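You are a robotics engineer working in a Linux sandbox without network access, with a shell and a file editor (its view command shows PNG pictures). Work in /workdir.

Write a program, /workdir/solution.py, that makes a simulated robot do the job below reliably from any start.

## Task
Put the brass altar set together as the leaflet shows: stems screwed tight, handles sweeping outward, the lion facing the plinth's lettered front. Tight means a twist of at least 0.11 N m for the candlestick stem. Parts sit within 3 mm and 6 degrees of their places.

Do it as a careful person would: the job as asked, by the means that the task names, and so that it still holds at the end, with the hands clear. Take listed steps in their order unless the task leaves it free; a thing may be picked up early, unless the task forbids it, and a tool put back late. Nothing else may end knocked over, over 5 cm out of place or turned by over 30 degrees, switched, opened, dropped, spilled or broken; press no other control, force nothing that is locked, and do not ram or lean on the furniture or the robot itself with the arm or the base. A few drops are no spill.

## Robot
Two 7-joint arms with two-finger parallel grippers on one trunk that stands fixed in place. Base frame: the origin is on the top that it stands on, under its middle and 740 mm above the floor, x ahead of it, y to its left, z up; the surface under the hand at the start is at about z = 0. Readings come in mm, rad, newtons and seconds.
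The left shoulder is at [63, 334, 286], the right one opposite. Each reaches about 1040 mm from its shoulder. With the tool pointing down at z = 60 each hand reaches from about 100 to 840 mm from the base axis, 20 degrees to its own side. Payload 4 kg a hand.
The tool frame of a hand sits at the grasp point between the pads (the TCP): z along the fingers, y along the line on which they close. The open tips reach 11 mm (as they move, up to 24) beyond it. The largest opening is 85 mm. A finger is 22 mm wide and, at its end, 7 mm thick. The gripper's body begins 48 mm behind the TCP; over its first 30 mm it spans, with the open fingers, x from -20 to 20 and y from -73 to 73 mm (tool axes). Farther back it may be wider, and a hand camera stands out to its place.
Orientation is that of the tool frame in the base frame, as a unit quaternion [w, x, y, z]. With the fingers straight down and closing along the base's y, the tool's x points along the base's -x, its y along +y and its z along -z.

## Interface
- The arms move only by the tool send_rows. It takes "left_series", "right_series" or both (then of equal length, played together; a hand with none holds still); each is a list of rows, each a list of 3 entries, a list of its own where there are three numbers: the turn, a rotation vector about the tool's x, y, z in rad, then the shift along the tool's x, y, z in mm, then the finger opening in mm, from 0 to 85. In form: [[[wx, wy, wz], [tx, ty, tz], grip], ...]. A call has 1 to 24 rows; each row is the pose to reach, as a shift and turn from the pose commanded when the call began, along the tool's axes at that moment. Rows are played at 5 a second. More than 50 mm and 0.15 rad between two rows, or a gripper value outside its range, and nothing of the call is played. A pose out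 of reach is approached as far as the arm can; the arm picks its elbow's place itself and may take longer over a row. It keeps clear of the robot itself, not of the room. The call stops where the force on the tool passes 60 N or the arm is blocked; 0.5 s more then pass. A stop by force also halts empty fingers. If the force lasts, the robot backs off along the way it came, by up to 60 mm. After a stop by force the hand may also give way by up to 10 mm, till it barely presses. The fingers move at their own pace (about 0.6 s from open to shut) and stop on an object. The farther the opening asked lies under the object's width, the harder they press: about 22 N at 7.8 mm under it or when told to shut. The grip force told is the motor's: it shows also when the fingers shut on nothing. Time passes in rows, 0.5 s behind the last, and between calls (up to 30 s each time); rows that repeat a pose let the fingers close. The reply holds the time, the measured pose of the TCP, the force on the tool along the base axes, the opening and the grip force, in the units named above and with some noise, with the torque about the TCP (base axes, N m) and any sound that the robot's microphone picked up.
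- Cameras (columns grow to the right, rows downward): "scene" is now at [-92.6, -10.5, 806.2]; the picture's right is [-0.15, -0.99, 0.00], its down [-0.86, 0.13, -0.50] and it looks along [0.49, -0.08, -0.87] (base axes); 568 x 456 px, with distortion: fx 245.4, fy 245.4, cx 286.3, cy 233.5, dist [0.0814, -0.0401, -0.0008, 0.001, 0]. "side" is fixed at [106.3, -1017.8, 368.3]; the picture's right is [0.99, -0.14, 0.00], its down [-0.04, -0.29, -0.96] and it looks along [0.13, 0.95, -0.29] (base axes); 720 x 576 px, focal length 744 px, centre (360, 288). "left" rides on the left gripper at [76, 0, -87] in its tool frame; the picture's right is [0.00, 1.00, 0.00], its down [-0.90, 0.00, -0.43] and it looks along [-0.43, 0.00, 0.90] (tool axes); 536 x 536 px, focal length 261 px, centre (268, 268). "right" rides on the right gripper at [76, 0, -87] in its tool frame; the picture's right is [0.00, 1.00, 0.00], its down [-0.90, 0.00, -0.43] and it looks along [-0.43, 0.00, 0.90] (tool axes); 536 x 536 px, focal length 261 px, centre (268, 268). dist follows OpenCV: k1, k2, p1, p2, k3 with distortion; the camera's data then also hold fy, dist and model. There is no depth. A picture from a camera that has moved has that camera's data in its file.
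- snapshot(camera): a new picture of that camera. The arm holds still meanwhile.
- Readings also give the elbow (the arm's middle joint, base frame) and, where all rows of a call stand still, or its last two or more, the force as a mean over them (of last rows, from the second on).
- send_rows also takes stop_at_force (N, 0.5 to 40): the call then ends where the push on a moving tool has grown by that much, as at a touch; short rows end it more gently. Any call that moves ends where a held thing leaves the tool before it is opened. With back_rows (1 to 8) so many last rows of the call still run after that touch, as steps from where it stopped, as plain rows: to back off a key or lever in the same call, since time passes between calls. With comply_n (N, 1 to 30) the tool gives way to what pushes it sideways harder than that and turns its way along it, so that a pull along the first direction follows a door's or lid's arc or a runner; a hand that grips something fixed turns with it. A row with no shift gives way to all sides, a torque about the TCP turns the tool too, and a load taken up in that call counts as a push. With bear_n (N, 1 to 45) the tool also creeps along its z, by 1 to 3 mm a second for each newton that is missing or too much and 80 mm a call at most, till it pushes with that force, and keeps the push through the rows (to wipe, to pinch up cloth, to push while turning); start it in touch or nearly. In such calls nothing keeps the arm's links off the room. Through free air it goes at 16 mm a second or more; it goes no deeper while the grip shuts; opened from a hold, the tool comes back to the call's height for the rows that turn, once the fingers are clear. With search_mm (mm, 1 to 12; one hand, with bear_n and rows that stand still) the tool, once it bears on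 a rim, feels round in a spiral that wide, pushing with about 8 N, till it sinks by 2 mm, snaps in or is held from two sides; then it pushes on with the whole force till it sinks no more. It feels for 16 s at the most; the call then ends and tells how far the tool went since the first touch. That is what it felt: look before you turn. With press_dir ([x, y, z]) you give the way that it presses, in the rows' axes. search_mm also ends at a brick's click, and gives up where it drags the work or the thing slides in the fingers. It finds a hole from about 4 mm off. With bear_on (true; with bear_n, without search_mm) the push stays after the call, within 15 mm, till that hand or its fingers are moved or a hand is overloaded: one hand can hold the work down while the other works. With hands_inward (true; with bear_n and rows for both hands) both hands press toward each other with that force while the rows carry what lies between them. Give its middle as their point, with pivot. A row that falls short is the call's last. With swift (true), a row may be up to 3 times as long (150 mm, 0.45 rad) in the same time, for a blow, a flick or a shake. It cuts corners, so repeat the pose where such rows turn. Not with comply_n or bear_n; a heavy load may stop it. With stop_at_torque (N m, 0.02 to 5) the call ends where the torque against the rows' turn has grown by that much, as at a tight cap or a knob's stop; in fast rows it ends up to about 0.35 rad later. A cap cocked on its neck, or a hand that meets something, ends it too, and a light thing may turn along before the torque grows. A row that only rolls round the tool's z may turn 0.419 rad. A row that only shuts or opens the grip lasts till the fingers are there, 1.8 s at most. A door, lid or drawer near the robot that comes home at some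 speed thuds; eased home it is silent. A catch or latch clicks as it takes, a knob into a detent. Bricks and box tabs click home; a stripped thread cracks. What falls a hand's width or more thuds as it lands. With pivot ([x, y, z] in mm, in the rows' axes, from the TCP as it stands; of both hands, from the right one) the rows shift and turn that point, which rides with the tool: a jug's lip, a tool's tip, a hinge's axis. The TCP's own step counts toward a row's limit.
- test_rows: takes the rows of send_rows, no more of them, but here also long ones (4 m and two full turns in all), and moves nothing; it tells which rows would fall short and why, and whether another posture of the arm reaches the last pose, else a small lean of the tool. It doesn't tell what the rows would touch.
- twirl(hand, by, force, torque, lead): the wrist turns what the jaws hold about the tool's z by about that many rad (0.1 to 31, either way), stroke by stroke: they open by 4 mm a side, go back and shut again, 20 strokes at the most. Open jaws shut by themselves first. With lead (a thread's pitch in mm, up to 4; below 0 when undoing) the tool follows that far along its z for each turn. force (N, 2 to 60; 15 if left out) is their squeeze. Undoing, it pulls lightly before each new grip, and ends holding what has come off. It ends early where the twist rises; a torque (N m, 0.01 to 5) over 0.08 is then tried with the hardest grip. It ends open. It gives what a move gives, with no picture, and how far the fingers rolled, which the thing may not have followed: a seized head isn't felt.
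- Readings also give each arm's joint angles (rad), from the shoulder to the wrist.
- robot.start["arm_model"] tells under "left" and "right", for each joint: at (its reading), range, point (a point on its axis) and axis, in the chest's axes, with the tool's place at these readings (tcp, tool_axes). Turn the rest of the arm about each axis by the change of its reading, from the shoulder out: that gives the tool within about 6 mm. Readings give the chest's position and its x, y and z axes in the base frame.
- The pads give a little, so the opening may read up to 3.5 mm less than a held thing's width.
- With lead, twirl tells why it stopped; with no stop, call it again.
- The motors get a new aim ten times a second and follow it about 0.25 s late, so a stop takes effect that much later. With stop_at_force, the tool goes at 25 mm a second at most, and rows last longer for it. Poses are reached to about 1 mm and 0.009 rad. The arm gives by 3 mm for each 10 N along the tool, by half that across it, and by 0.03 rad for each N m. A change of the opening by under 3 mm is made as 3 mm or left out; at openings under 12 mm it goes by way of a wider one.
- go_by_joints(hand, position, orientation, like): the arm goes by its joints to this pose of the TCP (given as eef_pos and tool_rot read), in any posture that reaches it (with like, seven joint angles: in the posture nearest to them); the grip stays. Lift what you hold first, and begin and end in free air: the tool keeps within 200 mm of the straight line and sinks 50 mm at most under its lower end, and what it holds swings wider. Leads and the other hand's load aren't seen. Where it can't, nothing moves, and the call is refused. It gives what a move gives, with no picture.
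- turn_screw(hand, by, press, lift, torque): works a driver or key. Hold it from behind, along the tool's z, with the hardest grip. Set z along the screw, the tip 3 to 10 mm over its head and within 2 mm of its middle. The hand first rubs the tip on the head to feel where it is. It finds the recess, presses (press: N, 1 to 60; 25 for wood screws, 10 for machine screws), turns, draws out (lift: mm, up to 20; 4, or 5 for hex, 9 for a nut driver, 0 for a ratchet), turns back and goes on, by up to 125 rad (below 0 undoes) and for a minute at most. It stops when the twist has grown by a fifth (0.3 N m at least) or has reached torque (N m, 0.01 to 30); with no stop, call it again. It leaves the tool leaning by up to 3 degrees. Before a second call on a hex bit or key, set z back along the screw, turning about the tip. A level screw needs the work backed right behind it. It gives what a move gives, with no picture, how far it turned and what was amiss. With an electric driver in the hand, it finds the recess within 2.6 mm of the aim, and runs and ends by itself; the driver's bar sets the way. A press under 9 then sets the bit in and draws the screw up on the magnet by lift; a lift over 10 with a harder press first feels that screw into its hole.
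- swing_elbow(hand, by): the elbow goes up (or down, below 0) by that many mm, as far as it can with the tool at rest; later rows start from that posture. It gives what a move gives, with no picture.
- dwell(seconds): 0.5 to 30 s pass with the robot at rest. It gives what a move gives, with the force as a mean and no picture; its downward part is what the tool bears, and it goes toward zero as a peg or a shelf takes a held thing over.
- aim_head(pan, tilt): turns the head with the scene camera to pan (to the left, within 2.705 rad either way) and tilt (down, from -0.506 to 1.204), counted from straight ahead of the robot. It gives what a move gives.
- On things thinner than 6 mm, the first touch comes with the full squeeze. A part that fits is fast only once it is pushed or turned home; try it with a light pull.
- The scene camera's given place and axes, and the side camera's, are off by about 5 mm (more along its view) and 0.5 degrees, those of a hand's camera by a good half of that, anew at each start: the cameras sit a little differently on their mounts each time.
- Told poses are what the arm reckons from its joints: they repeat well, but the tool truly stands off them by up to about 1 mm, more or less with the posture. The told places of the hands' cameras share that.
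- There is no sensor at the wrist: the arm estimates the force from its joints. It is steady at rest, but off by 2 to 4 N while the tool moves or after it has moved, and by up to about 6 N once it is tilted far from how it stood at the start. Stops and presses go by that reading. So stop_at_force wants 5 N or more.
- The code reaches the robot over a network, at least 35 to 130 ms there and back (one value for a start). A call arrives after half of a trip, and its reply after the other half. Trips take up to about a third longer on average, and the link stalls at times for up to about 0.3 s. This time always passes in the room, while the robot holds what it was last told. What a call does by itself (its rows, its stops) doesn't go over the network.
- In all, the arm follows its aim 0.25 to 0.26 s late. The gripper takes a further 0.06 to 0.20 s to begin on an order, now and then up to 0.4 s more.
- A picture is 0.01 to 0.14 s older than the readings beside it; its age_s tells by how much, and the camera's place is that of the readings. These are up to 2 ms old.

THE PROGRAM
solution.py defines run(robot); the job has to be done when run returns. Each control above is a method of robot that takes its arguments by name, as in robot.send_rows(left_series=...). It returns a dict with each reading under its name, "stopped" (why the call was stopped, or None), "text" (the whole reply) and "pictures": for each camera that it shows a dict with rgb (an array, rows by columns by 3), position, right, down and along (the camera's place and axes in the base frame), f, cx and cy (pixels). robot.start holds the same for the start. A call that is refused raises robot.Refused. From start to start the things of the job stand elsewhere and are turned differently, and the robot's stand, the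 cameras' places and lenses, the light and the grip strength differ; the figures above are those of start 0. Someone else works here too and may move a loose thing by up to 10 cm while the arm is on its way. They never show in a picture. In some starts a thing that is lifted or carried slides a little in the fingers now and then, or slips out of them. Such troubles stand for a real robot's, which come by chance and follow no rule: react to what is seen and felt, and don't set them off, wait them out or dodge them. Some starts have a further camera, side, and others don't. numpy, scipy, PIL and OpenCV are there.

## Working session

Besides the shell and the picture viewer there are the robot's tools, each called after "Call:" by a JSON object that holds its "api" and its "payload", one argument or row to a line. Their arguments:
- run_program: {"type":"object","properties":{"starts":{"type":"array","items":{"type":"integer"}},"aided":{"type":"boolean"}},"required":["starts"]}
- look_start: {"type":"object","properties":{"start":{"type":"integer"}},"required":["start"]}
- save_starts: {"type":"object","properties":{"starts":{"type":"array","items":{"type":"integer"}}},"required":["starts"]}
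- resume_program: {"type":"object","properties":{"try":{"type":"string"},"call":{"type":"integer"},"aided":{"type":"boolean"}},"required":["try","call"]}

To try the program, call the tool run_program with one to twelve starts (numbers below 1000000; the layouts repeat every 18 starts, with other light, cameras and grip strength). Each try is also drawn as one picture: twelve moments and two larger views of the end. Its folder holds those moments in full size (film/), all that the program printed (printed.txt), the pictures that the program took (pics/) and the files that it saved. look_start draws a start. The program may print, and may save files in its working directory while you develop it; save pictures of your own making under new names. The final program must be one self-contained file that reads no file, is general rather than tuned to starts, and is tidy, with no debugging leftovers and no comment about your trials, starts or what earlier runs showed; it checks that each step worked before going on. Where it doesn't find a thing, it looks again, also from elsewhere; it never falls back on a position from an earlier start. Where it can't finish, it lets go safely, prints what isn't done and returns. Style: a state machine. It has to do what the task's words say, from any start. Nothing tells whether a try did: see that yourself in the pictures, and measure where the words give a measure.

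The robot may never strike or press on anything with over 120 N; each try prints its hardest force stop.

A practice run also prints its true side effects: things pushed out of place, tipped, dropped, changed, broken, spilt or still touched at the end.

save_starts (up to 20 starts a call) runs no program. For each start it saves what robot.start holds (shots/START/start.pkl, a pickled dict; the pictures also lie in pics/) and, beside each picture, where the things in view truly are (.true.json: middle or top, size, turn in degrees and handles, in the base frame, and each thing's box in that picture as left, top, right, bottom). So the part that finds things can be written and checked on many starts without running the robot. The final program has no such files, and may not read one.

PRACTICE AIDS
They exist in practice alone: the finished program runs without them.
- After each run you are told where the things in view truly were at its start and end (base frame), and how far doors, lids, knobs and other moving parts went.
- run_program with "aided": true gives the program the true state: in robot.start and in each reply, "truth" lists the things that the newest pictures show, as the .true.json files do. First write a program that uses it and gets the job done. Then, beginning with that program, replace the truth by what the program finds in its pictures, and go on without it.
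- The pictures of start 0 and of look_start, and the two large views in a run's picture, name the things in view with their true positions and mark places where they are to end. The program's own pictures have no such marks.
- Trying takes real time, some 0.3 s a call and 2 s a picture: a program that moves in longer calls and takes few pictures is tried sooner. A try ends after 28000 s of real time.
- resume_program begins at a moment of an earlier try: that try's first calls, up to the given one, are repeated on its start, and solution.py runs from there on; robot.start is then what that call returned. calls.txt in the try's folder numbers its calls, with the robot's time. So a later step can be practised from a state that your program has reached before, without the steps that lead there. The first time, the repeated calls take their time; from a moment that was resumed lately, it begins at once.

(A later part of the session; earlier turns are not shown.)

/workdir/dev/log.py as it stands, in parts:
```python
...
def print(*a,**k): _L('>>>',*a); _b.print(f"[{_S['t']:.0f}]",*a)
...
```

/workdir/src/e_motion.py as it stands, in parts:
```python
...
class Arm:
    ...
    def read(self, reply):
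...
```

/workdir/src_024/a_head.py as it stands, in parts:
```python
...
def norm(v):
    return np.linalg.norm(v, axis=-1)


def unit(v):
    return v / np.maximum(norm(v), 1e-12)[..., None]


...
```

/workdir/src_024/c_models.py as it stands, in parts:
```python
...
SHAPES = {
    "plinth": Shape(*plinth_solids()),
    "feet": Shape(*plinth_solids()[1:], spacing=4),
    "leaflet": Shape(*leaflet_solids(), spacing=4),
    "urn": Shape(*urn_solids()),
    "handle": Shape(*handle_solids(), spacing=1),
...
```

```bash
cd /workdir; cat src/e_motion.py; cat dev/t_fall.py dev/t_plan.py dev/drop.py dev/cfg.py
```

```text
# ---------------------------------------------------------------- obstacles and arms

FLIGHT_HEIGHT, CARRY_HEIGHT, CARRY_MARGIN = 335.0, 28.0, 20.0
POLE = np.array([-5.0, 0.0])


class Setback(Exception):
    """A step didn't go as it should; the part is looked for and taken again."""


def column(x, y, radius, bottom, top):
    a, z = np.meshgrid(np.arange(0, 2 * np.pi, 16 / radius), np.arange(bottom, top, 16))
    return np.c_[x + radius * np.cos(a.ravel()), y + radius * np.sin(a.ravel()), z.ravel()]


class Gripper:
    """The hand at one opening, with what it holds, for measuring gaps to clouds of points."""

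    def __init__(self, opening, load=None):
        boxes = hand_boxes(opening)
        if load is not None:
            boxes.append((load.local @ pose(load.shape.middle), (load.shape.high - load.shape.low) / 2))
        self.frames = np.array([T for T, _ in boxes])
        self.halves = np.array([half for _, half in boxes])
        signs = np.array(list(itertools.product((-1, 1), repeat=3)))
        self.corners = np.vstack([place(T, signs * half) for T, half in boxes])
        self.low, self.high = self.corners.min(0), self.corners.max(0)

    def gap(self, tool, cloud, limit=40.0):
        """The smallest gap to the points, up to limit."""
        local = place(inverse(tool), cloud)
        local = local[((local > self.low - limit) & (local < self.high + limit)).all(1)]
        if not len(local):
            return limit
        inside = (local[None] - self.frames[:, None, :3, 3]) @ self.frames[:, :3, :3]
        return min(limit, norm(np.maximum(np.abs(inside) - self.halves[:, None], 0)).min())

    def clearance(self, tool, cloud):
        """The smallest gap to the points or the table."""
        return min(self.gap(tool, cloud), self.lowest(tool))

    def lowest(self, tool, skip=0):
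        """The height of the lowest corner, leaving out so many of the first boxes."""
        return (self.corners[8 * skip:] @ tool[2, :3]).min() + tool[2, 3]


class Arm:
    """One arm: its readings, its reach, and the calls that move it. It is the base of the thing that it holds."""

    bases = ()

    def __init__(self, robot, name):
        self.robot, self.name = robot, name
        model, chest = robot.start["arm_model"][name], np.array(robot.start["chest position"])
        joints = np.array(model["point"])
        self.shoulder = chest + [*joints[0, :2], joints[1, 2]]
        self.upper, self.fore, self.wrist = norm(np.diff([*joints[[1, 3, 5]], model["tcp"]], axis=0))
        self.signs = np.resize([np.sign(np.dot(model["axis"][6], model["tool_axes"][2])), 1], 7)
        self.side = np.sign(self.shoulder[1])
        self.read(robot.start)
        self.aim, self.opening = self.T, 85.0
        self.mount, self.offsets, self.parked = np.eye(4), [], False

    def read(self, reply):
        def value(key):
            return np.array(reply[f"{self.name}_{key}"], float)

        self.T = pose(value("eef_pos"), Rotation.from_quat(np.roll(value("tool_rot"), -1)).as_matrix())
        self.joints, self.elbow, self.force, self.torque = map(value, ("joint angles", "elbow", "force", "torque"))
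        self.width, self.squeeze = float(value("gripper_width")), float(value("grip_force"))
        self.stopped = reply["stopped"]
        self.short = any("out of reach" in key for key in reply)

    def look(self):
        """A picture from the hand's camera. Its pose also gives the tool's more finely than the readings do."""
        picture = self.robot.snapshot(camera=self.name)["pictures"][self.name]
        self.offsets.append(picture["position"] - (self.T @ CAMERA)[:3, 3])
        picture = dict(picture, position=picture["position"] - np.median(self.offsets, axis=0))
        self.T = camera_pose(picture) @ inverse(CAMERA)
        return View(picture, self.mount, hand_screens(self.T, self.width))

    def rows(self, poses, opening):
        rows, turn = [], np.zeros(3)
        for step in inverse(self.aim) @ np.array(poses):
            short = turn_of(step)
            turn = min(short, short - 2 * np.pi * unit(short), key=lambda vector: norm(vector - turn))
            rows.append([turn.tolist(), step[:3, 3].tolist(), float(opening)])
        return {f"{self.name}_series": rows}

    def play(self, poses, opening=None, **options):
        """Send one call of rows; tells whether it ran to its end."""
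        self.opening = self.opening if opening is None else opening
        self.parked = False
        reply = self.robot.send_rows(**self.rows(poses, self.opening), **options)
        self.read(reply)
        yielded = "now the measured one" in reply["text"] or self.short or self.stopped
        self.aim = self.T if yielded or distance(self.T, poses[-1]) > 6 else poses[-1]
        return not (self.stopped or self.short)

    def follow(self, path, step=32.0, turn=0.13, **options):
        """Go through poses in even rows; tells whether the last was reached without a stop."""
        poses = subdivide([self.aim, *path], step, turn)
        return all(self.play(poses[i:i + 22], **options) for i in range(0, len(poses), 22))

    def move(self, path, **options):
        if not self.follow(path, **options):
            raise Setback(f"the {self.name} hand was stopped: {self.stopped or 'out of reach'}")

    def rise(self):
        if self.aim[2, 3] < FLIGHT_HEIGHT - 1:
            self.follow([raised(self.aim, FLIGHT_HEIGHT)])

    def set_fingers(self, opening):
        self.play([self.aim] * 5, float(np.clip(opening, 0, 85)))

    def twirl(self, by, torque, lead):
        """Turn what the fingers hold along a thread; gives how far they rolled."""
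        reply = self.robot.twirl(hand=self.name, by=by, force=8, torque=torque, lead=lead)
        self.read(reply)
        self.aim, self.opening = self.T, self.width
        return reply["fingers rolled"]

    def can_follow(self, path):
        """Ask the controller whether it would get through these poses."""
        poses = [path[i] for i in np.unique(np.linspace(0, len(path) - 1, 24).round().astype(int))]
        try:
            return "fall short" not in self.robot.test_rows(**self.rows(poses, self.opening))["text"]
        except self.robot.Refused:
            return False

    def take_first(self, paths, step=32.0):
        """Follow the first of the paths that the controller accepts; tells whether the arm got to its end."""
        path = next(filter(self.can_follow, itertools.islice(paths, 8)), None)
        if path is None:
            return False
        if not self.follow(path, step) and self.stopped:
            raise Setback(f"the {self.name} hand was stopped: {self.stopped}")
        return not self.short

    def posture(self, position, way):
        """With the elbow up: the first six joint angles, the wrist's span, and the tool's axes with the last at 0."""
        wrist = position - self.wrist * way
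        span = norm(wrist - self.shoulder)
        out = (wrist - self.shoulder) / span
        bearing = np.arctan2(out[1], out[0])
        corners = np.arccos(np.clip([(self.upper ** 2 + span ** 2 - self.fore ** 2) / (2 * self.upper * span),
                                     (span ** 2 - self.upper ** 2 - self.fore ** 2) / (2 * self.upper * self.fore)], -1, 1))
        lift, elbow = np.arccos(out[2]) - corners[0], corners[1]
        forearm = about_z(bearing) @ about_y(lift + elbow)
        x, y, z = way @ forearm
        twist, bend = np.arctan2(y, x), np.arccos(np.clip(z, -1, 1))
        axes = forearm @ about_z(twist) @ about_y(bend) * [-1, -1, 1]
        return np.array([-bearing, lift, 0, elbow, twist, bend]), span, axes

    def before(self, y, roll):
        """A pose high up before the robot, as near to y as is easy, with the tool down and the wrist at a roll."""
        position = np.array([340, self.side * np.clip(self.side * y, -150, 600), FLIGHT_HEIGHT])
        return pose(position, self.posture(position, -UP)[2]) @ spin(z=np.clip(roll, -2.8, 2.8))

    def angles(self, tool):
        """The joint angles of that posture, as a left arm counts them, and the wrist's span from the shoulder."""
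        angles, span, axes = self.posture(tool[:3, 3], tool[:3, 2])
        return np.append(angles, yaw_of(axes.T @ tool[:3, :3])), span

    def strain(self, tool):
        """A cost for nearing the arm's limits, or the head's pole with its links; infinite beyond them."""
        (*_, twist, bend, roll), span = self.angles(tool)
        wrist, pole = (tool[:3, 3] - self.wrist * tool[:3, 2] - self.shoulder)[:2], POLE - self.shoulder[:2]
        room = norm(pole - wrist * np.clip(pole @ wrist / (wrist @ wrist), 0, 1))
        if not (250 < span < self.upper + self.fore - 6 and bend < 1.98 and abs(twist) < 2.4 and abs(roll) < 2.9 and room > 85):
            return np.inf
        excess = np.array([(285 - span) / 40, (span - 680) / 50, (0.4 - bend) / 0.3, (bend - 1.8) / 0.2,
                           (abs(roll) - 2.3) / 0.5, (125 - room) / 25])
        return (np.maximum(excess, 0) ** 2).sum() + 0.02 * roll ** 2 + 0.3 * (span / 700) ** 2

    def arc(self, start, end, bow=0.0):
        """Poses from start to end that lead the wrist round the shoulder and keep its roll within range."""
        def polar(T):
            x, y, _ = T[:3, 3] - self.wrist * T[:3, 2] - self.shoulder
            return np.array([np.hypot(x, y), np.arctan2(y, x), T[2, 3], self.angles(T)[0][6]])

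        a, b = polar(start), polar(end)
        tilt = swing(start[:3, 2], end[:3, 2])
        count = int(max(distance(start, end) / 35, abs(b[3] - a[3]) / 0.2, abs(b[1] - a[1]) / 0.12, norm(tilt) / 0.12)) + 1
        poses = []
        for t in np.arange(1, count) / count:
            radius, bearing, height, roll = a + t * (b - a) - [bow * np.sin(np.pi * t), 0, 0, 0]
            way = Rotation.from_rotvec(t * tilt).apply(start[:3, 2])
            position = self.shoulder + [radius * np.cos(bearing), radius * np.sin(bearing), 0] + self.wrist * way
            position[2] = height
            poses.append(pose(position, self.posture(position, way)[2]) @ spin(z=roll))
        return poses + [end]

    def fly(self, goal):
        """Go by the joints to a pose high above the table, ending with the elbow up; tells whether it got there."""
        self.rise()
        quaternion = np.roll(Rotation.from_matrix(goal[:3, :3]).as_quat(), 1)
        self.read(self.robot.go_by_joints(hand=self.name, position=goal[:3, 3].tolist(), orientation=quaternion.tolist(),
                                          like=(self.signs * self.angles(goal)[0]).tolist()))
        arrived = distance(self.T, goal) < 6 and not self.stopped
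        self.aim, self.parked = goal if arrived else self.T, False
        return arrived


def subdivide(path, step, turn):
    """The poses of a path after its first, with more put in so that no step is too long."""
    poses = []
    for A, B in zip(path, path[1:]):
        rotation = turn_of(inverse(A) @ B)
        count = int(max(distance(A, B) / step, norm(rotation) / turn)) + 1
        poses += [pose(A[:3, 3] + t * (B - A)[:3, 3], (A @ pose(turn=t * rotation))[:3, :3])
                  for t in np.arange(1, count + 1) / count]
    return poses


def raised(T, height, way=UP):
    """A pose brought up to a height along a direction."""
    return pose(way * max(0.0, height - T[2, 3]) / max(way[2], 0.5)) @ T


def ascents(T, height, gripper, cloud):
    """Free straight paths from a pose up to a height; the later ones right the tool as it rises."""
    least = min(8.0, gripper.clearance(T, cloud) - 0.5)
    for share, way in itertools.product((0, 0.5, 1), (unit(UP - T[:3, 2]), UP, -T[:3, 2])):
        righted = pose(turn=share * swing(T[:3, 2], -UP)) @ T
        path = subdivide([T, pose(raised(T, height, way)[:3, 3], righted[:3, :3])], 20, 0.1)
        if all(gripper.clearance(step, cloud) >= least for step in path):
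            yield path


def routes(arm, start, end, gripper, cloud, margins):
    """Free paths from start to end: up, round the shoulder and down, else by way of a high pose before the robot.

    Those that keep the first of the margins come first, and of them the lowest.
    """
    def gap(T):
        return gripper.clearance(T, cloud)

    def within_reach(path):
        return all(np.isfinite(arm.strain(T)) for T in path)

    @functools.cache
    def top(index, height):
        return next(filter(within_reach, ascents((start, end)[index], height, gripper, cloud)), [None])[-1]

    def bridges(pairs, margin):
        for A, B in pairs:
            if A is not None and B is not None:
                ends = [(T, gap(T) - 0.5) for T in (A, B)]
                for bow in (0, 90, -90)[:1 if distance(A, B) < 120 else 3]:
                    over = arm.arc(A, B, bow)
                    wanted = (min(margin, *(least + 0.2 * distance(T, stop) for stop, least in ends)) for T in over)
                    if within_reach(over) and all(gap(T) >= least for T, least in zip(over, wanted)):
                        yield [A, *over]

    floor = min(start[2, 3], end[2, 3])
    heights = (floor, *np.arange(floor // 50 * 50 + 50, 420, 50))
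    rolls = [arm.angles(T)[0][6] for T in (start, end)]
    hubs = [arm.before((start[1, 3] + end[1, 3]) / 2, roll) for roll in (np.mean(rolls), *rolls)]
    for margin in margins:
        for path in bridges(((top(0, height), top(1, height)) for height in heights), margin):
            yield [*path, end]
        for hub in hubs:
            first = next(bridges(((top(0, height), hub) for height in heights), margin), None)
            second = next(bridges(((hub, top(1, height)) for height in heights), margin), None)
            if first and second:
                yield [*first, *second[1:], end]


def low_routes(arm, start, end, gripper, cloud):
    """Free paths on which a load keeps level and low, round things rather than over them, in case it slips.

    The lanes beside the straight line are searched, for the load turning the short way round and then the long way.
    """
    def allowed(T):
        return min(CARRY_MARGIN, *(least + 0.25 * norm((T - stop)[:2, 3]) for stop, least in ends))

    def cleared(T):
        T, wanted = lifted(T, CARRY_HEIGHT - gripper.lowest(T)), allowed(T)
        while T[2, 3] < FLIGHT_HEIGHT and (lack := wanted - gripper.gap(T, cloud, wanted)) > 0:
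            T = lifted(T, lack + 5)
        return T if T[2, 3] < FLIGHT_HEIGHT and np.isfinite(arm.strain(T)) else None

    def extended(cost, path, T):
        return cost + distance(path[-1], T) * max(gripper.lowest(path[-1]), gripper.lowest(T)) ** 2, [*path, T]

    ends = [(T, gripper.gap(T, cloud) - 0.5) for T in (start, end)]
    way, tilt = (end - start)[:3, 3], swing(start[:3, :3] @ end[2, :3], UP)
    aside, short = 30 * unit(np.cross(UP, way)), yaw_of(end @ inverse(pose(turn=tilt) @ start))
    for yaw in (short, short - 2 * np.pi * np.sign(short)):
        count = int(max(norm(way) / 25, abs(yaw) / 0.2, norm(tilt) / 0.15)) + 2
        lanes = {0: (0.0, [start])}
        for i in range(1, count + 1):
            t, width, before, lanes = i / count, min(6, 2 * i, 2 * (count - i)), lanes, {}
            turn = (spin(z=t * yaw) @ pose(turn=t * tilt) @ start)[:3, :3]
            for lane in range(-width, width + 1):
                feeders = [before[other] for other in before if abs(other - lane) <= 2]
                T = None if not feeders else end if i == count else cleared(pose(start[:3, 3] + t * way + lane * aside, turn))
                if T is not None:
                    lanes[lane] = min((extended(*feeder, T) for feeder in feeders), key=lambda entry: entry[0])
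        for (_, poses), extra in itertools.product(lanes.values(), (0, 12, 25)):
            heights = [max(T[2, 3] for T in poses[max(i - 1, 0):i + 2]) + extra for i in range(len(poses))]
            path = [start, *map(raised, poses, heights), end]
            if all(gripper.gap(T, cloud) > 0.6 * allowed(T) for T in subdivide(path, 12, 0.1)):
                yield path[1:]


def viewpoints(arm, spot, reach, cloud):
    """Three poses, if there are such, from which the hand's camera sees a spot from sides as different as can be."""
    def spread(choice):
        sights = unit(np.array([(T @ CAMERA)[:3, 3] for T in choice]) - spot)
        return norm(sights - np.roll(sights, 1, 0)).prod()

    hand = Gripper(arm.width)
    for back in reach + np.array([0, 50, 100]):
        poses = [pose(spot, (0, 0, bearing)) @ TOOL_DOWN @ spin(y=-pitch) @ shift(z=-back)
                 for bearing in np.arange(12) * np.pi / 6 for pitch in (0, 0.45)]
        poses = [T for T in poses if arm.strain(T) < 1.2 and hand.gap(T, cloud) > 22]
        if len(poses) >= 6:
            return sorted(max(itertools.combinations(poses, 3), key=spread), key=lambda T: arm.angles(T)[0][6])
    return []
from dev.t_plan import *
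import os
# usage: kind count seed ; a part of that kind lies fallen somewhere between its start place and its seat
kind,count,seed=sys.argv[1],int(sys.argv[2]),int(sys.argv[3]); rng=np.random.default_rng(seed); bad=0
for i in range(count):
    s=int(rng.integers(18)); A=make(s); seats=[q for q in A.seats if q.kind==kind]; seat=seats[rng.integers(len(seats))]
    late='late' in sys.argv
    done=[q for q in A.seats if q is not seat and (late and q.kind!=kind and seat not in (q.under,q.under.under) or A.seats.index(q)<A.seats.index(seats[0]) or q.kind==kind and (late or rng.random()<0.5))]
    for q in done:
        A.loose.remove([p for p in A.loose if p.kind==q.kind][0]); q.part=Thing(q.kind,q.T,q.under.part)
    part=[p for p in A.loose if p.kind==kind][0]
    for p in [p for p in A.loose if p.kind==kind and p is not part]: pass
    for _ in range(200):
        t=1 if late else rng.choice([0,0,rng.random(),1]); spot=(1-t)*part.middle+t*seat.T[:3,3]+rng.normal(0,35,3)
        j=int(os.environ.get("REST",rng.integers(2 if kind=="handle" and rng.random()<0.8 else len(FALLEN[kind])))); rest=FALLEN[kind][j]
        T=pose([*spot[:2],0],(0,0,rng.uniform(-3.2,3.2)))@rest; P=place(T,part.shape.cloud)
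        pl=place(inverse(A.plinth.part.T),P); on=(np.abs(pl[:,:2])<[150,55]).all(1)
        if on.mean()>0.8: T=lifted(T,22.5); P=place(T,part.shape.cloud)
        elif on.any(): continue
        if cKDTree(np.vstack([place(o.T,o.shape.cloud) for o in A.things if o is not part and (o.kind!='plinth')]+[place(A.plinth.part.T,SHAPES['feet'].cloud)])).query(P)[0].min()>3 and not (A.stand and (np.abs(place(inverse(A.stand.T),P)[:,:2])<[60,22.5]).all(1).any()): break
    part.put(T); t0=time.time(); line=simulate(A,7,lambda:all(q.part for q in seats)); fail=any('!!' in l for l in line); bad+=fail
    if fail or '-v' in sys.argv: print(i,'s%d'%s,place(T,part.shape.middle).round(),'pl',place(inverse(A.plinth.part.T),place(T,part.shape.middle)).round(),'rest',j,'%.0fs'%(time.time()-t0),'; '.join(re.sub(r' h\d+/\d+\(.*?\)','',l) for l in line),flush=True)
print(kind,'bad',bad,'of',count)
from dev.world import *
def make(s):
    things=true_things(s); A=Assembly(Fake(s))
    A.plinth.part=[t for t in things if t.kind=='plinth'][0]
    A.leaflets=[t for t in things if t.kind=='leaflet']; A.stand=([t for t in things if t.kind=='stand']+[None])[0]
    A.loose=[t for t in things if t.kind in HOLDS]
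    hs=[t for t in A.loose if t.kind=='handle']
    if A.stand is None and len(hs)==2:
        h=min(hs,key=lambda h:h.T[:3,0]@h.T[:3,3]); A.stand=Thing('stand',h.T@inverse(RACK_SLOTS[0]))
    elif A.stand.T[:3,0]@hs[0].T[:3,0]<0: A.stand.T=A.stand.T@spin(z=np.pi)
    return A
def simulate(A,most=22,until=None):
    line=[]
    for _ in range(most):
        if not A.open_seats or (until and until()): break
        t0=time.time()
        try: st=A.choose()
        except Setback as e: line.append(f'!!{e}'); break
        if st!=A.approach: line.append('!!'+st.__name__); break
        job=A.job; P=job.pick; cl=A.cloud(job.arm,job.part); c0=effort(job.arm,P)+tightness(job.arm,job.grasp,P,cl,90)
        S=P@shift(z=-90); w0=next(routes(job.arm,job.arm.before(S[1,3],job.arm.angles(S)[0][6]),S,Gripper(job.grasp.opening),A.cloud(job.arm),(20,12)),None)
        if not w0: line.append('!!NOAPPROACH')
        job.arm.T=P; A.loose.remove(job.part); job.part.put(job.part.T,job.arm)
        if not job.choose_seat(A.cloud(job.arm)): line.append('!!noseat'); break
        T=job.seat.T@job.turn; E=job.over(-job.seat.depth); c1=effort(job.arm,E)+tightness(job.arm,job.grasp,E,cl,40,job.seat.threaded)
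        G=Gripper(job.grasp.width,job.part); t1=time.time(); w1=next(low_routes(job.arm,lifted(P,25),job.over(HOVERS[0]),G,A.cloud(job.arm)),None); hs=' h%.0f/%.0f(%.1fs)'%(np.mean([G.lowest(q) for q in w1]),max(G.lowest(q) for q in w1),time.time()-t1) if w1 else ' HIGH'
        if not w1:
            w1=next(routes(job.arm,lifted(P,25),job.over(HOVERS[0]),G,A.cloud(job.arm),(25,12)),None)
            if w1: hs+='%.0f/%.0f'%(np.mean([G.lowest(q) for q in w1]),max(G.lowest(q) for q in w1))
        line.append(f"{job.part.kind[:3]}{'' if job.seat.under else '>T%d'%np.degrees(lean_of(T))} {job.arm.name[0]} l{np.pi-lean_of(P):.1f} c{c0:.1f}/{c1:.1f}"+hs+(f' d{job.grasp.cost:.1f}' if job.grasp.cost else '')+('' if w1 else ' !!NOWAY')+(f' {time.time()-t0:.0f}s' if time.time()-t0>4 else ''))
        if job.seat.under:
            job.seat.part=Thing(job.part.kind,job.seat.T,job.seat.under.part)
            if job.seat not in A.seats: A.loose.append(job.seat.part); line[-1]+=' SLOT'
        else:
            l=np.degrees(lean_of(T)); k=job.part.kind
            if (k=='lid' and l<30) or (k=='pan' and l<80): T=pose(place(T,job.part.shape.middle)*[1,1,0])@resting(k,pose(turn=swing(T[:3,2],UP))@T)
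            if k=='handle' and 0.5<abs(T[2,1])<0.95: T=pose(place(T,job.part.shape.middle)*[1,1,0])@resting(k,pose(turn=swing(T[:3,1]*np.sign(T[2,1]),UP))@T)
            job.part.put(T); A.loose.append(job.part)
    else: line.append('!!ENDLESS')
    return line
if __name__=='__main__':
    t0=time.time(); print({k:len(grasps(k)) for k in HOLDS},time.time()-t0)
    for s in map(int,sys.argv[1:]):
        t0=time.time(); line=simulate(make(s)); print(s,'%.0fs'%(time.time()-t0),'; '.join(line),flush=True)

# dev only: let parts of the listed kinds fall, at the lift, on the way or over the seat; stop once a kind is done
_CALLS,_SECS=2000,5000
_DROP=collections.Counter(DROPS); _carry=Assembly.carry; _rng=[]
def carry(self):
    job=self.job; arm=job.arm; kind=job.part.kind
    if not _rng: _rng.append(np.random.default_rng(int(abs(self.plinth.part.T[1,3])*100)))
    rng=_rng[0]
    if _DROP[kind]<=0 or job.seat not in self.seats or job.part.base is not arm or _S.get('again')==kind and _S.pop('again'): return _carry(self)
    _DROP[kind]-=1; job.seat.tried=True; _S['again']=kind
    mode=rng.choice(['lift','way','hover'],p=PS)
    task=(arm,arm.aim,job.over(HOVERS[0]),Gripper(arm.width,job.part),self.cloud(arm))
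    path=next(filter(arm.can_follow,itertools.islice(itertools.chain(low_routes(*task),routes(*task,(25,12))),8)),None)
    if path is None: return _carry(self)
    poses=subdivide([arm.aim,*path],20,0.13); k={'lift':int(rng.integers(1,4)),'way':int(len(poses)*rng.uniform(0.2,0.9))+1,'hover':len(poses)}[mode]
    if k>3: arm.follow(poses[:k-3])
    k=min(k,len(poses)); arm.play(poses[max(k-3,0):k]+[poses[k-1]]*2,arm.width+(0 if mode=='hover' else 8)); arm.set_fingers(arm.width+8)
    raise Setback(f'FORCED DROP {kind} {mode}')
Assembly.carry=carry
_choose=Assembly.choose
def choose(self):
    if UNTIL and not any(s.kind==UNTIL for s in self.open_seats): print('STOP after',UNTIL); return None
    return _choose(self)
Assembly.choose=choose
DROPS,PS,UNTIL=['urn','lid','stem','pan','socket'],(0.25,0.4,0.35),None
```

```bash
cd /workdir; rm -rf src_028; cp -r src src_028; cat dev/world.py dev/log.py dev/build.sh dev/ed.py; bash dev/build.sh; (timeout 500 python3 -m dev.t_fall urn 30 1 > /tmp/u1.txt 2>&1 &); timeout 500 python3 -m dev.t_fall urn 30 2; cat /tmp/u1.txt
```

```text
import sys,time,glob,pickle,json,re
sys.path.insert(0,'/workdir')
from dev.env import *
g=load(); globals().update({k:v for k,v in g.items() if not k.startswith('__')})
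np.set_printoptions(suppress=True,precision=2,linewidth=200)
NAMES={'altar plinth':'plinth','brass urn':'urn','lion lid':'lid','drip pan':'pan','candle socket':'socket','candlestick stem':'stem','handle stand':'stand','urn handle':'handle','gift box leaflet':'leaflet','altar set leaflet':'leaflet','xylophone leaflet':'leaflet'}
def true_things(s):
    d=pickle.load(open(sorted(glob.glob(f'/workdir/runs/009_start{s}/survey.pkl')+glob.glob(f'/workdir/runs/01[0-2]_start{s}/survey.pkl'))[-1],'rb')) if s!=14 else dict(truth=sum((json.load(open(f))['things'] for f in glob.glob('/workdir/shots/14/pics/*.true.json')),[]))
    out=[]
    for t in d['truth']:
        k=NAMES.get(t['name'])
        if not k: continue
        yaw=np.radians(t['yaw'])
        if t['tilt']>45: T=pose([*t['centre'][:2],0],(0,0,yaw))@FALLEN['stem'][0]
        else:
            m=SHAPES[k].middle*[1,1,0]*(k!='leaflet')
            T=pose([*t['centre'][:2],20 if k=='handle' else 0],(0,0,yaw))@pose(-m)
        th=Thing(k,T)
        if not any(o.kind==k and distance(o.T,T)<20 for o in out): out.append(th)
    return out

_CALLS,_SECS=1200,4200
import pickle as _pk, sys as _sys, builtins as _b, time as _tm
np.set_printoptions(suppress=True,precision=2,linewidth=200)
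_NAMES={'altar plinth':'plinth','brass urn':'urn','lion lid':'lid','drip pan':'pan','candle socket':'socket','candlestick stem':'stem','handle stand':'stand','urn handle':'handle'}
_S=dict(n=0,asm=None,truth=[],t=0)
def _L(*a): _b.print(*a,file=open('log.txt','a'))
def print(*a,**k): _L('>>>',*a); _b.print(f"[{_S['t']:.0f}]",*a)
def _caller():
    f=_sys._getframe(2)
    while f and f.f_code.co_name not in _STATES: f=f.f_back
    return f.f_code.co_name if f else '?'
_STATES='survey calibrate examine identify choose approach grasp carry align insert screw set_down release check recover put_back let_go inspect finish'.split()
def _wrap(cls,name,after=None,before=None):
    f=getattr(cls,name)
    @functools.wraps(f)
    def w(*a,**k):
        b=before(*a,**k) if before else None
        r=f(*a,**k)
        if after: after(r,b,*a,**k)
        return r
    setattr(cls,name,w)
def _wrapf(name,after=None,before=None):
    f=globals()[name]
    def w(*a,**k):
        b=before(*a,**k) if before else None
        r=f(*a,**k)
        if after: after(r,b,*a,**k)
        return r
    globals()[name]=w
def _d(A,B):
    d=inverse(A)@B; R=A[:3,:3]
    return f'{R@d[:3,3]} {np.degrees(R@turn_of(d)).round(1)}'
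def _true(th):
    c=[t for t in _S['truth'] if _NAMES.get(t['name'])==th.kind]
    if not c: return ''
    t=min(c,key=lambda t:norm(th.middle-t['centre']))
    return f" | true{(np.array(t['centre'])-th.middle).round(1)} yaw {t['yaw']} ({np.degrees(yaw_of(th.T)):.0f}) tilt {t['tilt']} ({np.degrees(lean_of(th.T)):.0f})"
def _st(name):
    def before(self,*a):
        _S['asm']=self; j=self.job
        _L(f"== {name} t={_S['t']:.0f} call={self.robot._n} cpu={_tm.process_time():.0f}"+(f" {j.part.kind} {j.arm.name} lean {np.pi-lean_of(j.pick):.2f} cost {j.grasp.cost:.1f} pt {j.grasp.point[2]:.0f} at {j.part.middle.round()} tilt {np.degrees(lean_of(j.part.T)):.0f} -> {j.seats[0].under.kind if j.seats[0].under else 'table'}" if name=='approach' else ''))
    _wrap(Assembly,name,before=before)
for _n in _STATES: _st(_n)
def _read(r,b,self,reply):
    _S['t']=reply['time']; _S['reply']=reply
    if reply.get('stopped') or self.short: _L('   stop:',reply['stopped'],self.short,'F',self.force,'z %.1f'%self.T[2,3])
    for k in reply:
        if 'sound' in k or 'heard' in k: _L('   ',k,reply[k])
_wrap(Arm,'read',after=_read)
_V0=View.__init__
def _vinit(self,picture,*a,**k): _V0(self,picture,*a,**k); self.picture=picture
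View.__init__=_vinit
class _Snap:
    def __init__(s,r): s.r=r
    def __getattr__(s,k): return getattr(s.r,k)
    def snapshot(s,**k):
        r=s.r.snapshot(**k); _S['truth']=r.get('truth',[]); return r
_A0=Arm.__init__
def _ainit(self,robot,name): _A0(self,_Snap(robot),name)
Arm.__init__=_ainit
def _look(view,b,arm):
    a=_S['asm']; j=a.job; _S['n']+=1; view.number=_S['n']
    th=a.things
    ok,png=cv2.imencode('.png',np.ascontiguousarray(view.picture['rgb'][...,:3]))
    _pk.dump(dict(n=_S['n'],state=_caller(),arm=arm.name,pic={k:v for k,v in view.picture.items() if k!='rgb'},png=png,mount=arm.mount.copy(),tool=arm.T,width=arm.width,truth=_S['truth'],
        things=[(t.kind,t.T,th.index(t.base) if t.base in th else None) for t in th],part=j and (j.part.kind,j.part.T,th.index(j.part) if j.part in th else None),load=j.part.local if j and j.held else None),open('looks.pkl','ab'))
_wrap(Arm,'look',after=_look)
def _loc(r,b,self,thing,views,*a): _L(f'   #{views[-1].number} locate {thing.kind} {r:.2f} moved {_d(b,thing.T)}{_true(thing)}')
_wrap(Assembly,'locate',after=_loc,before=lambda self,thing,*a:thing.T)
def _ml(r,b,part,contact,view,others):
    _L(f'   #{view.number} load {r:.2f} w {part.base.width} moved {_d(b,part.T)}{_true(part)}')
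    if distance(b,part.T)>1.5: _b.print(f"[{_S['t']:.0f}] ({part.kind} slid {distance(b,part.T):.0f})")
_wrapf('detect_load',after=_ml,before=lambda part,*a:part.T)
def _cal(r,b,self): _L('   mounts',[(a.mount[:3,3].round(1),np.degrees(turn_of(a.mount)).round(2)) for a in self.arms],'leaflets',[l.T[:2,3] for l in self.leaflets],_true(self.plinth.part))
_wrap(Assembly,'calibrate',after=_cal)
_wrap(Assembly,'identify',after=lambda r,b,self:_L('   views',[v.number for v in self.views],'found',[(t.kind,t.middle.round().tolist(),round(np.degrees(lean_of(t.T)))) for t in self.loose]))
def _ins(r,b,self):
    j=self.job; _L('   off home',_d(j.over(-j.seat.depth),j.arm.T),'F',j.arm.force,'->',r.__name__)
_wrap(Assembly,'insert',after=_ins)
def _play(r,b,self,poses,*a,**k):
    if 'search_mm' in k: _L('   SEARCH',_S['reply']['text'][:400]); _b.print(f"[{_S['t']:.0f}] (search {_S['asm'].job.part.kind})")
_wrap(Arm,'play',after=_play)
_wrap(Arm,'twirl',after=lambda r,b,self,*a:_L('   twirl',r,'w',self.width,'z',self.T[2,3]))
_wrap(Seat,'holds',after=lambda r,b,self,part:_L('   holds',self.kind,r,_d(self.T,part.T),_true(part)))
def _seated(r,b,seat,views,others):
    h=Thing(seat.kind,seat.T)
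    _L(f'   #{views[-1].number} seated {seat.kind}',r is not None,'home share %.2f'%fit(h,views,IN_PLACE,FINE,others),'contrast %.2f'%contrast(h,views,others))
_wrapf('detect_seated',after=_seated)

def _rec(self):
    j=self.job
    if j and j.held: _b.print(f"[{_S['t']:.0f}] ({j.part.kind} at {j.part.middle.round()} bottom {j.part.bottom:.0f}, grasped at t={_S.get('tg',0):.0f})")
_wrap(Assembly,'recover',before=_rec)
_wrap(Arm,'set_fingers',after=lambda r,b,self,o:_S.update(tg=_S['t']) if o==0 and self.width>3 else None)
#!/bin/bash
# usage: dev/build.sh [dev files...]  -> solution.py (with watchdog when dev files are given)
cd /workdir
cat src/*.py "$@" > solution.py
if [ $# -gt 0 ]; then cat dev/guard.py >> solution.py; fi
python3 -c "import ast;ast.parse(open('solution.py').read())" && wc -l solution.py
import os; os.chdir('/workdir')
def sub(f,a,b,n=1):
    s=open(f).read(); assert s.count(a)>=1,(f,a); open(f,'w').write(s.replace(a,b,n))
def cut(f,a,b,new):
    s=open(f).read(); i=s.index(a); j=s.index(b,i) if b else len(s); open(f,'w').write(s[:i]+new+s[j:])
1943 solution.py
0 s15 [125. -21.  56.] pl [ 221. -235.   56.] rest 18 4s !!no way to take the urn
2 s12 [ 380. -452.   51.] pl [254.  26.  51.] rest 22 1s !!no way to take the urn
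3 s5 [ 377. -301.   56.] pl [241.   9.  56.] rest 19 1s !!no way to take the urn
5 s0 [ 427. -320.   56.] pl [234. 106.  56.] rest 20 1s !!no way to take the urn
7 s10 [ 375. -589.   56.] pl [489.  15.  56.] rest 21 1s !!no way to take the urn
8 s9 [ 356. -289.   51.] pl [277.  10.  51.] rest 14 1s !!no way to take the urn
13 s10 [ 399. -517.   56.] pl [417.  39.  56.] rest 20 1s !!no way to take the urn
15 s3 [ 334. -274.   51.] pl [224.  24.  51.] rest 15 2s !!no way to take the urn
17 s2 [365.  62.  78.] pl [-48.  13.  78.] rest 20 1s !!no way to take the urn
19 s16 [ 100. -114.   42.] pl [ 170. -195.   42.] rest 0 1s !!no way to take the urn
22 s2 [335. -80.  51.] pl [-186.   57.   51.] rest 14 1s !!no way to take the urn
23 s5 [ 315. -345.   56.] pl [285. -53.  56.] rest 19 1s !!no way to take the urn
24 s7 [ 384. -313.   56.] pl [263.  24.  56.] rest 18 1s !!no way to take the urn
29 s17 [388. -49.  56.] pl [249.  28.  56.] rest 18 1s !!no way to take the urn
urn bad 14 of 30
0 s8 [ 166. -115.   56.] pl [-10. 213.  56.] rest 19 4s !!no way to take the urn
3 s2 [ 402. -122.   51.] pl [-235.   -4.   51.] rest 14 2s !!no way to take the urn
5 s15 [342. 221.  74.] pl [-21. -18.  74.] rest 17 1s !!no way to take the urn
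6 s15 [121.  95.  51.] pl [ 105. -239.   51.] rest 15 1s !!no way to take the urn
7 s15 [147.  91.  44.] pl [ 109. -213.   44.] rest 4 2s !!no way to take the urn
9 s12 [ 357. -437.   56.] pl [239.   3.  56.] rest 20 1s !!no way to take the urn
14 s12 [ 355. -476.   56.] pl [278.   1.  56.] rest 20 1s !!no way to take the urn
16 s14 [ 372. -382.   42.] pl [232.  12.  42.] rest 0 2s !!no way to take the urn
22 s6 [ 323. -184.   45.] pl [ -15. -174.   45.] rest 13 1s !!no way to take the urn
23 s14 [ 375. -412.   51.] pl [262.  15.  51.] rest 22 1s !!no way to take the urn
26 s11 [333. 223.  78.] pl [-18.  -8.  78.] rest 19 1s !!no way to take the urn
27 s2 [ 371. -176.   51.] pl [-285.   32.   51.] rest 22 1s !!no way to take the urn
28 s7 [ 365. -331.   56.] pl [281.   5.  56.] rest 18 1s !!no way to take the urn
29 s8 [ 183. -142.   51.] pl [-37. 196.  51.] rest 22 1s !!no way to take the urn
urn bad 14 of 30
```

```bash
cd /workdir; cat > /tmp/t.py <<'EOF'
from dev.world import *
from scipy.spatial import ConvexHull
def stable(kind,com):
    P=SHAPES[kind].points; H=ConvexHull(P); rng=np.random.default_rng(0)
    V=P[H.vertices]; N=H.equations[:,:3]; h=-(H.equations[:,:3]@com+H.equations[:,3])
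    # gradient descent of support height on sphere
    res=collections.Counter()
    for d in unit(rng.normal(size=(600,3))):
        for it in range(600):
            s=(V-com)@d; i=s.argmax(); g=(V[i]-com)-s[i]*d
            d=unit(d-g/ max(norm(g),1e-6)*0.03*(1-it/610))
        tilt=np.degrees(np.arccos(-d[2])); b=np.degrees(np.arctan2(d[1],d[0]))
        res[(int(round(tilt/3)*3),int(round(b/8)*8) if 3<tilt<177 else 0,int(round(((V-com)@d).max())))]+=1
    return res
for com in ([0,0,55],[0,0,62]):
    print(com,sorted(stable('urn',np.array(com,float)).items(),key=lambda e:-e[1])[:24])
import glob
for f in sorted(glob.glob('runs/0[12]*_start*/log.txt')):
    s=set()
    for l in open(f):
        m=re.search(r'locate urn .*tilt (\d+\.?\d*) \((\d+)\)',l)
        if m and float(m.group(1))>10: s.add((round(float(m.group(1))),int(m.group(2))))
    if s: print(f,s)
EOF
python3 - <<EOF
exec(open('/tmp/t.py').read())
EOF
grep -n "FORCED DROP urn" -A12 runs/028_start*/log.txt | grep -E "FORCED|found" | cut -c1-220
```

```text
[0, 0, 55] [((66, 88, 38), 162), ((78, -128, 40), 48), ((60, -32, 43), 39), ((180, 0, 47), 33), ((78, -48, 40), 30), ((60, -152, 43), 29), ((114, 120, 43), 29), ((0, 0, 55), 26), ((114, -56, 43), 25), ((114, 56, 43), 24), ((60, -144, 43), 20), ((114, -120, 43), 19), ((114, -96, 43), 9), ((81, -112, 41), 9), ((84, -104, 41), 9), ((114, -80, 43), 7), ((84, -80, 41), 7), ((84, -96, 41), 6), ((114, 88, 43), 5), ((144, 0, 53), 5), ((81, -64, 41), 5), ((114, 104, 43), 4), ((144, 176, 53), 4), ((114, -112, 43), 4)]
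[0, 0, 62] [((78, -128, 42), 61), ((78, -48, 42), 53), ((66, 88, 41), 50), ((180, 0, 40), 42), ((90, 120, 42), 38), ((90, 56, 42), 34), ((114, 120, 40), 32), ((114, 56, 40), 28), ((114, -56, 40), 28), ((114, -120, 40), 24), ((0, 0, 62), 24), ((90, -120, 42), 20), ((90, -56, 42), 9), ((114, -96, 40), 9), ((144, 176, 48), 8), ((90, -112, 42), 8), ((90, -104, 42), 8), ((90, -64, 42), 8), ((78, 112, 42), 7), ((90, -96, 42), 7), ((90, -80, 42), 7), ((114, 104, 40), 6), ((114, -112, 40), 6), ((114, 88, 40), 6)]
runs/017_start12/log.txt {(74, 74)}
runs/017_start6/log.txt {(67, 67), (67, 0)}
runs/018_start26/log.txt {(113, 114), (108, 108)}
runs/025_start37/log.txt {(77, 0), (77, 77)}
runs/025_start38/log.txt {(78, 78), (78, 0)}
runs/028_start49/log.txt {(78, 78)}
runs/028_start50/log.txt {(85, 85), (108, 108)}
runs/028_start46/log.txt:13:>>> carry: FORCED DROP urn lift
runs/028_start46/log.txt-17-   views [19, 20, 21] found [('pan', [320.0, 111.0, 6.0], 0), ('stem', [198.0, 53.0, 12.0], 90), ('stem', [312.0, -337.0, 13.0], 91), ('socket', [462.0, -70.0, 15.0], 0), ('lid', [196.0, -82.0
runs/028_start47/log.txt:13:>>> carry: FORCED DROP urn lift
runs/028_start47/log.txt-17-   views [19, 20, 21] found [('pan', [192.0, 150.0, 7.0], 0), ('stem', [358.0, -197.0, 13.0], 91), ('socket', [134.0, 266.0, 16.0], 0), ('stem', [337.0, 477.0, 14.0], 91), ('socket', [410.0, 4
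runs/028_start48/log.txt:13:>>> carry: FORCED DROP urn way
runs/028_start48/log.txt-20-   views [22, 23, 24] found [('pan', [205.0, -242.0, 7.0], 0), ('stem', [371.0, 56.0, 14.0], 91), ('socket', [107.0, 44.0, 16.0], 0), ('pan', [459.0, -113.0, 7.0], 0), ('lid', [261.0, -402.0, 
runs/028_start49/log.txt:13:>>> carry: FORCED DROP urn hover
runs/028_start49/log.txt-20-   views [22, 23, 24] found [('stem', [158.0, 304.0, 15.0], 91), ('socket', [206.0, 128.0, 16.0], 0), ('pan', [134.0, 465.0, 7.0], 0), ('stem', [300.0, -216.0, 45.0], 0), ('pan', [317.0, 570.0
runs/028_start50/log.txt:13:>>> carry: FORCED DROP urn way
runs/028_start50/log.txt-18-   views [19, 20, 21] found [('pan', [175.0, -111.0, 7.0], 0), ('pan', [228.0, -248.0, 6.0], 0), ('stem', [394.0, -522.0, 12.0], 91), ('stem', [255.0, 84.0, 13.0], 91), ('socket', [421.0, 49.0
runs/028_start51/log.txt:13:>>> carry: FORCED DROP urn hover
runs/028_start51/log.txt-20-   views [22, 23, 24] found [('socket', [250.0, 130.0, 15.0], 0), ('lid', [466.0, 169.0, 32.0], 0), ('stem', [415.0, -46.0, 45.0], 0), ('pan', [395.0, 665.0, 6.0], 0), ('stem', [400.0, 447.0, 
runs/028_start52/log.txt:13:>>> carry: FORCED DROP urn way
runs/028_start52/log.txt-18-   views [19, 20, 21] found [('pan', [410.0, 87.0, 7.0], 0), ('socket', [38.0, 221.0, 15.0], 0), ('stem', [164.0, 263.0, 14.0], 90), ('pan', [296.0, 422.0, 7.0], 0), ('socket', [304.0, 344.0, 
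runs/028_start52/log.txt-24-   views [22, 23, 24, 25, 26, 27, 28, 29] found [('pan', [410.0, 87.0, 7.0], 0), ('socket', [38.0, 221.0, 15.0], 0), ('stem', [164.0, 263.0, 14.0], 90), ('pan', [296.0, 422.0, 7.0], 0), ('sock
runs/028_start53/log.txt:22:>>> carry: FORCED DROP urn way
runs/028_start53/log.txt-27-   views [24, 25, 26] found [('pan', [208.0, 327.0, 7.0], 0), ('lid', [234.0, 66.0, 33.0], 0), ('socket', [183.0, 434.0, 16.0], 0), ('stem', [326.0, 426.0, 14.0], 90), ('stem', [348.0, -170.0,
runs/028_start53/log.txt-33-   views [27, 28, 29, 30, 31, 32, 33, 34] found [('pan', [208.0, 327.0, 7.0], 0), ('lid', [234.0, 66.0, 33.0], 0), ('socket', [183.0, 434.0, 16.0], 0), ('stem', [326.0, 426.0, 14.0], 90), ('st
```

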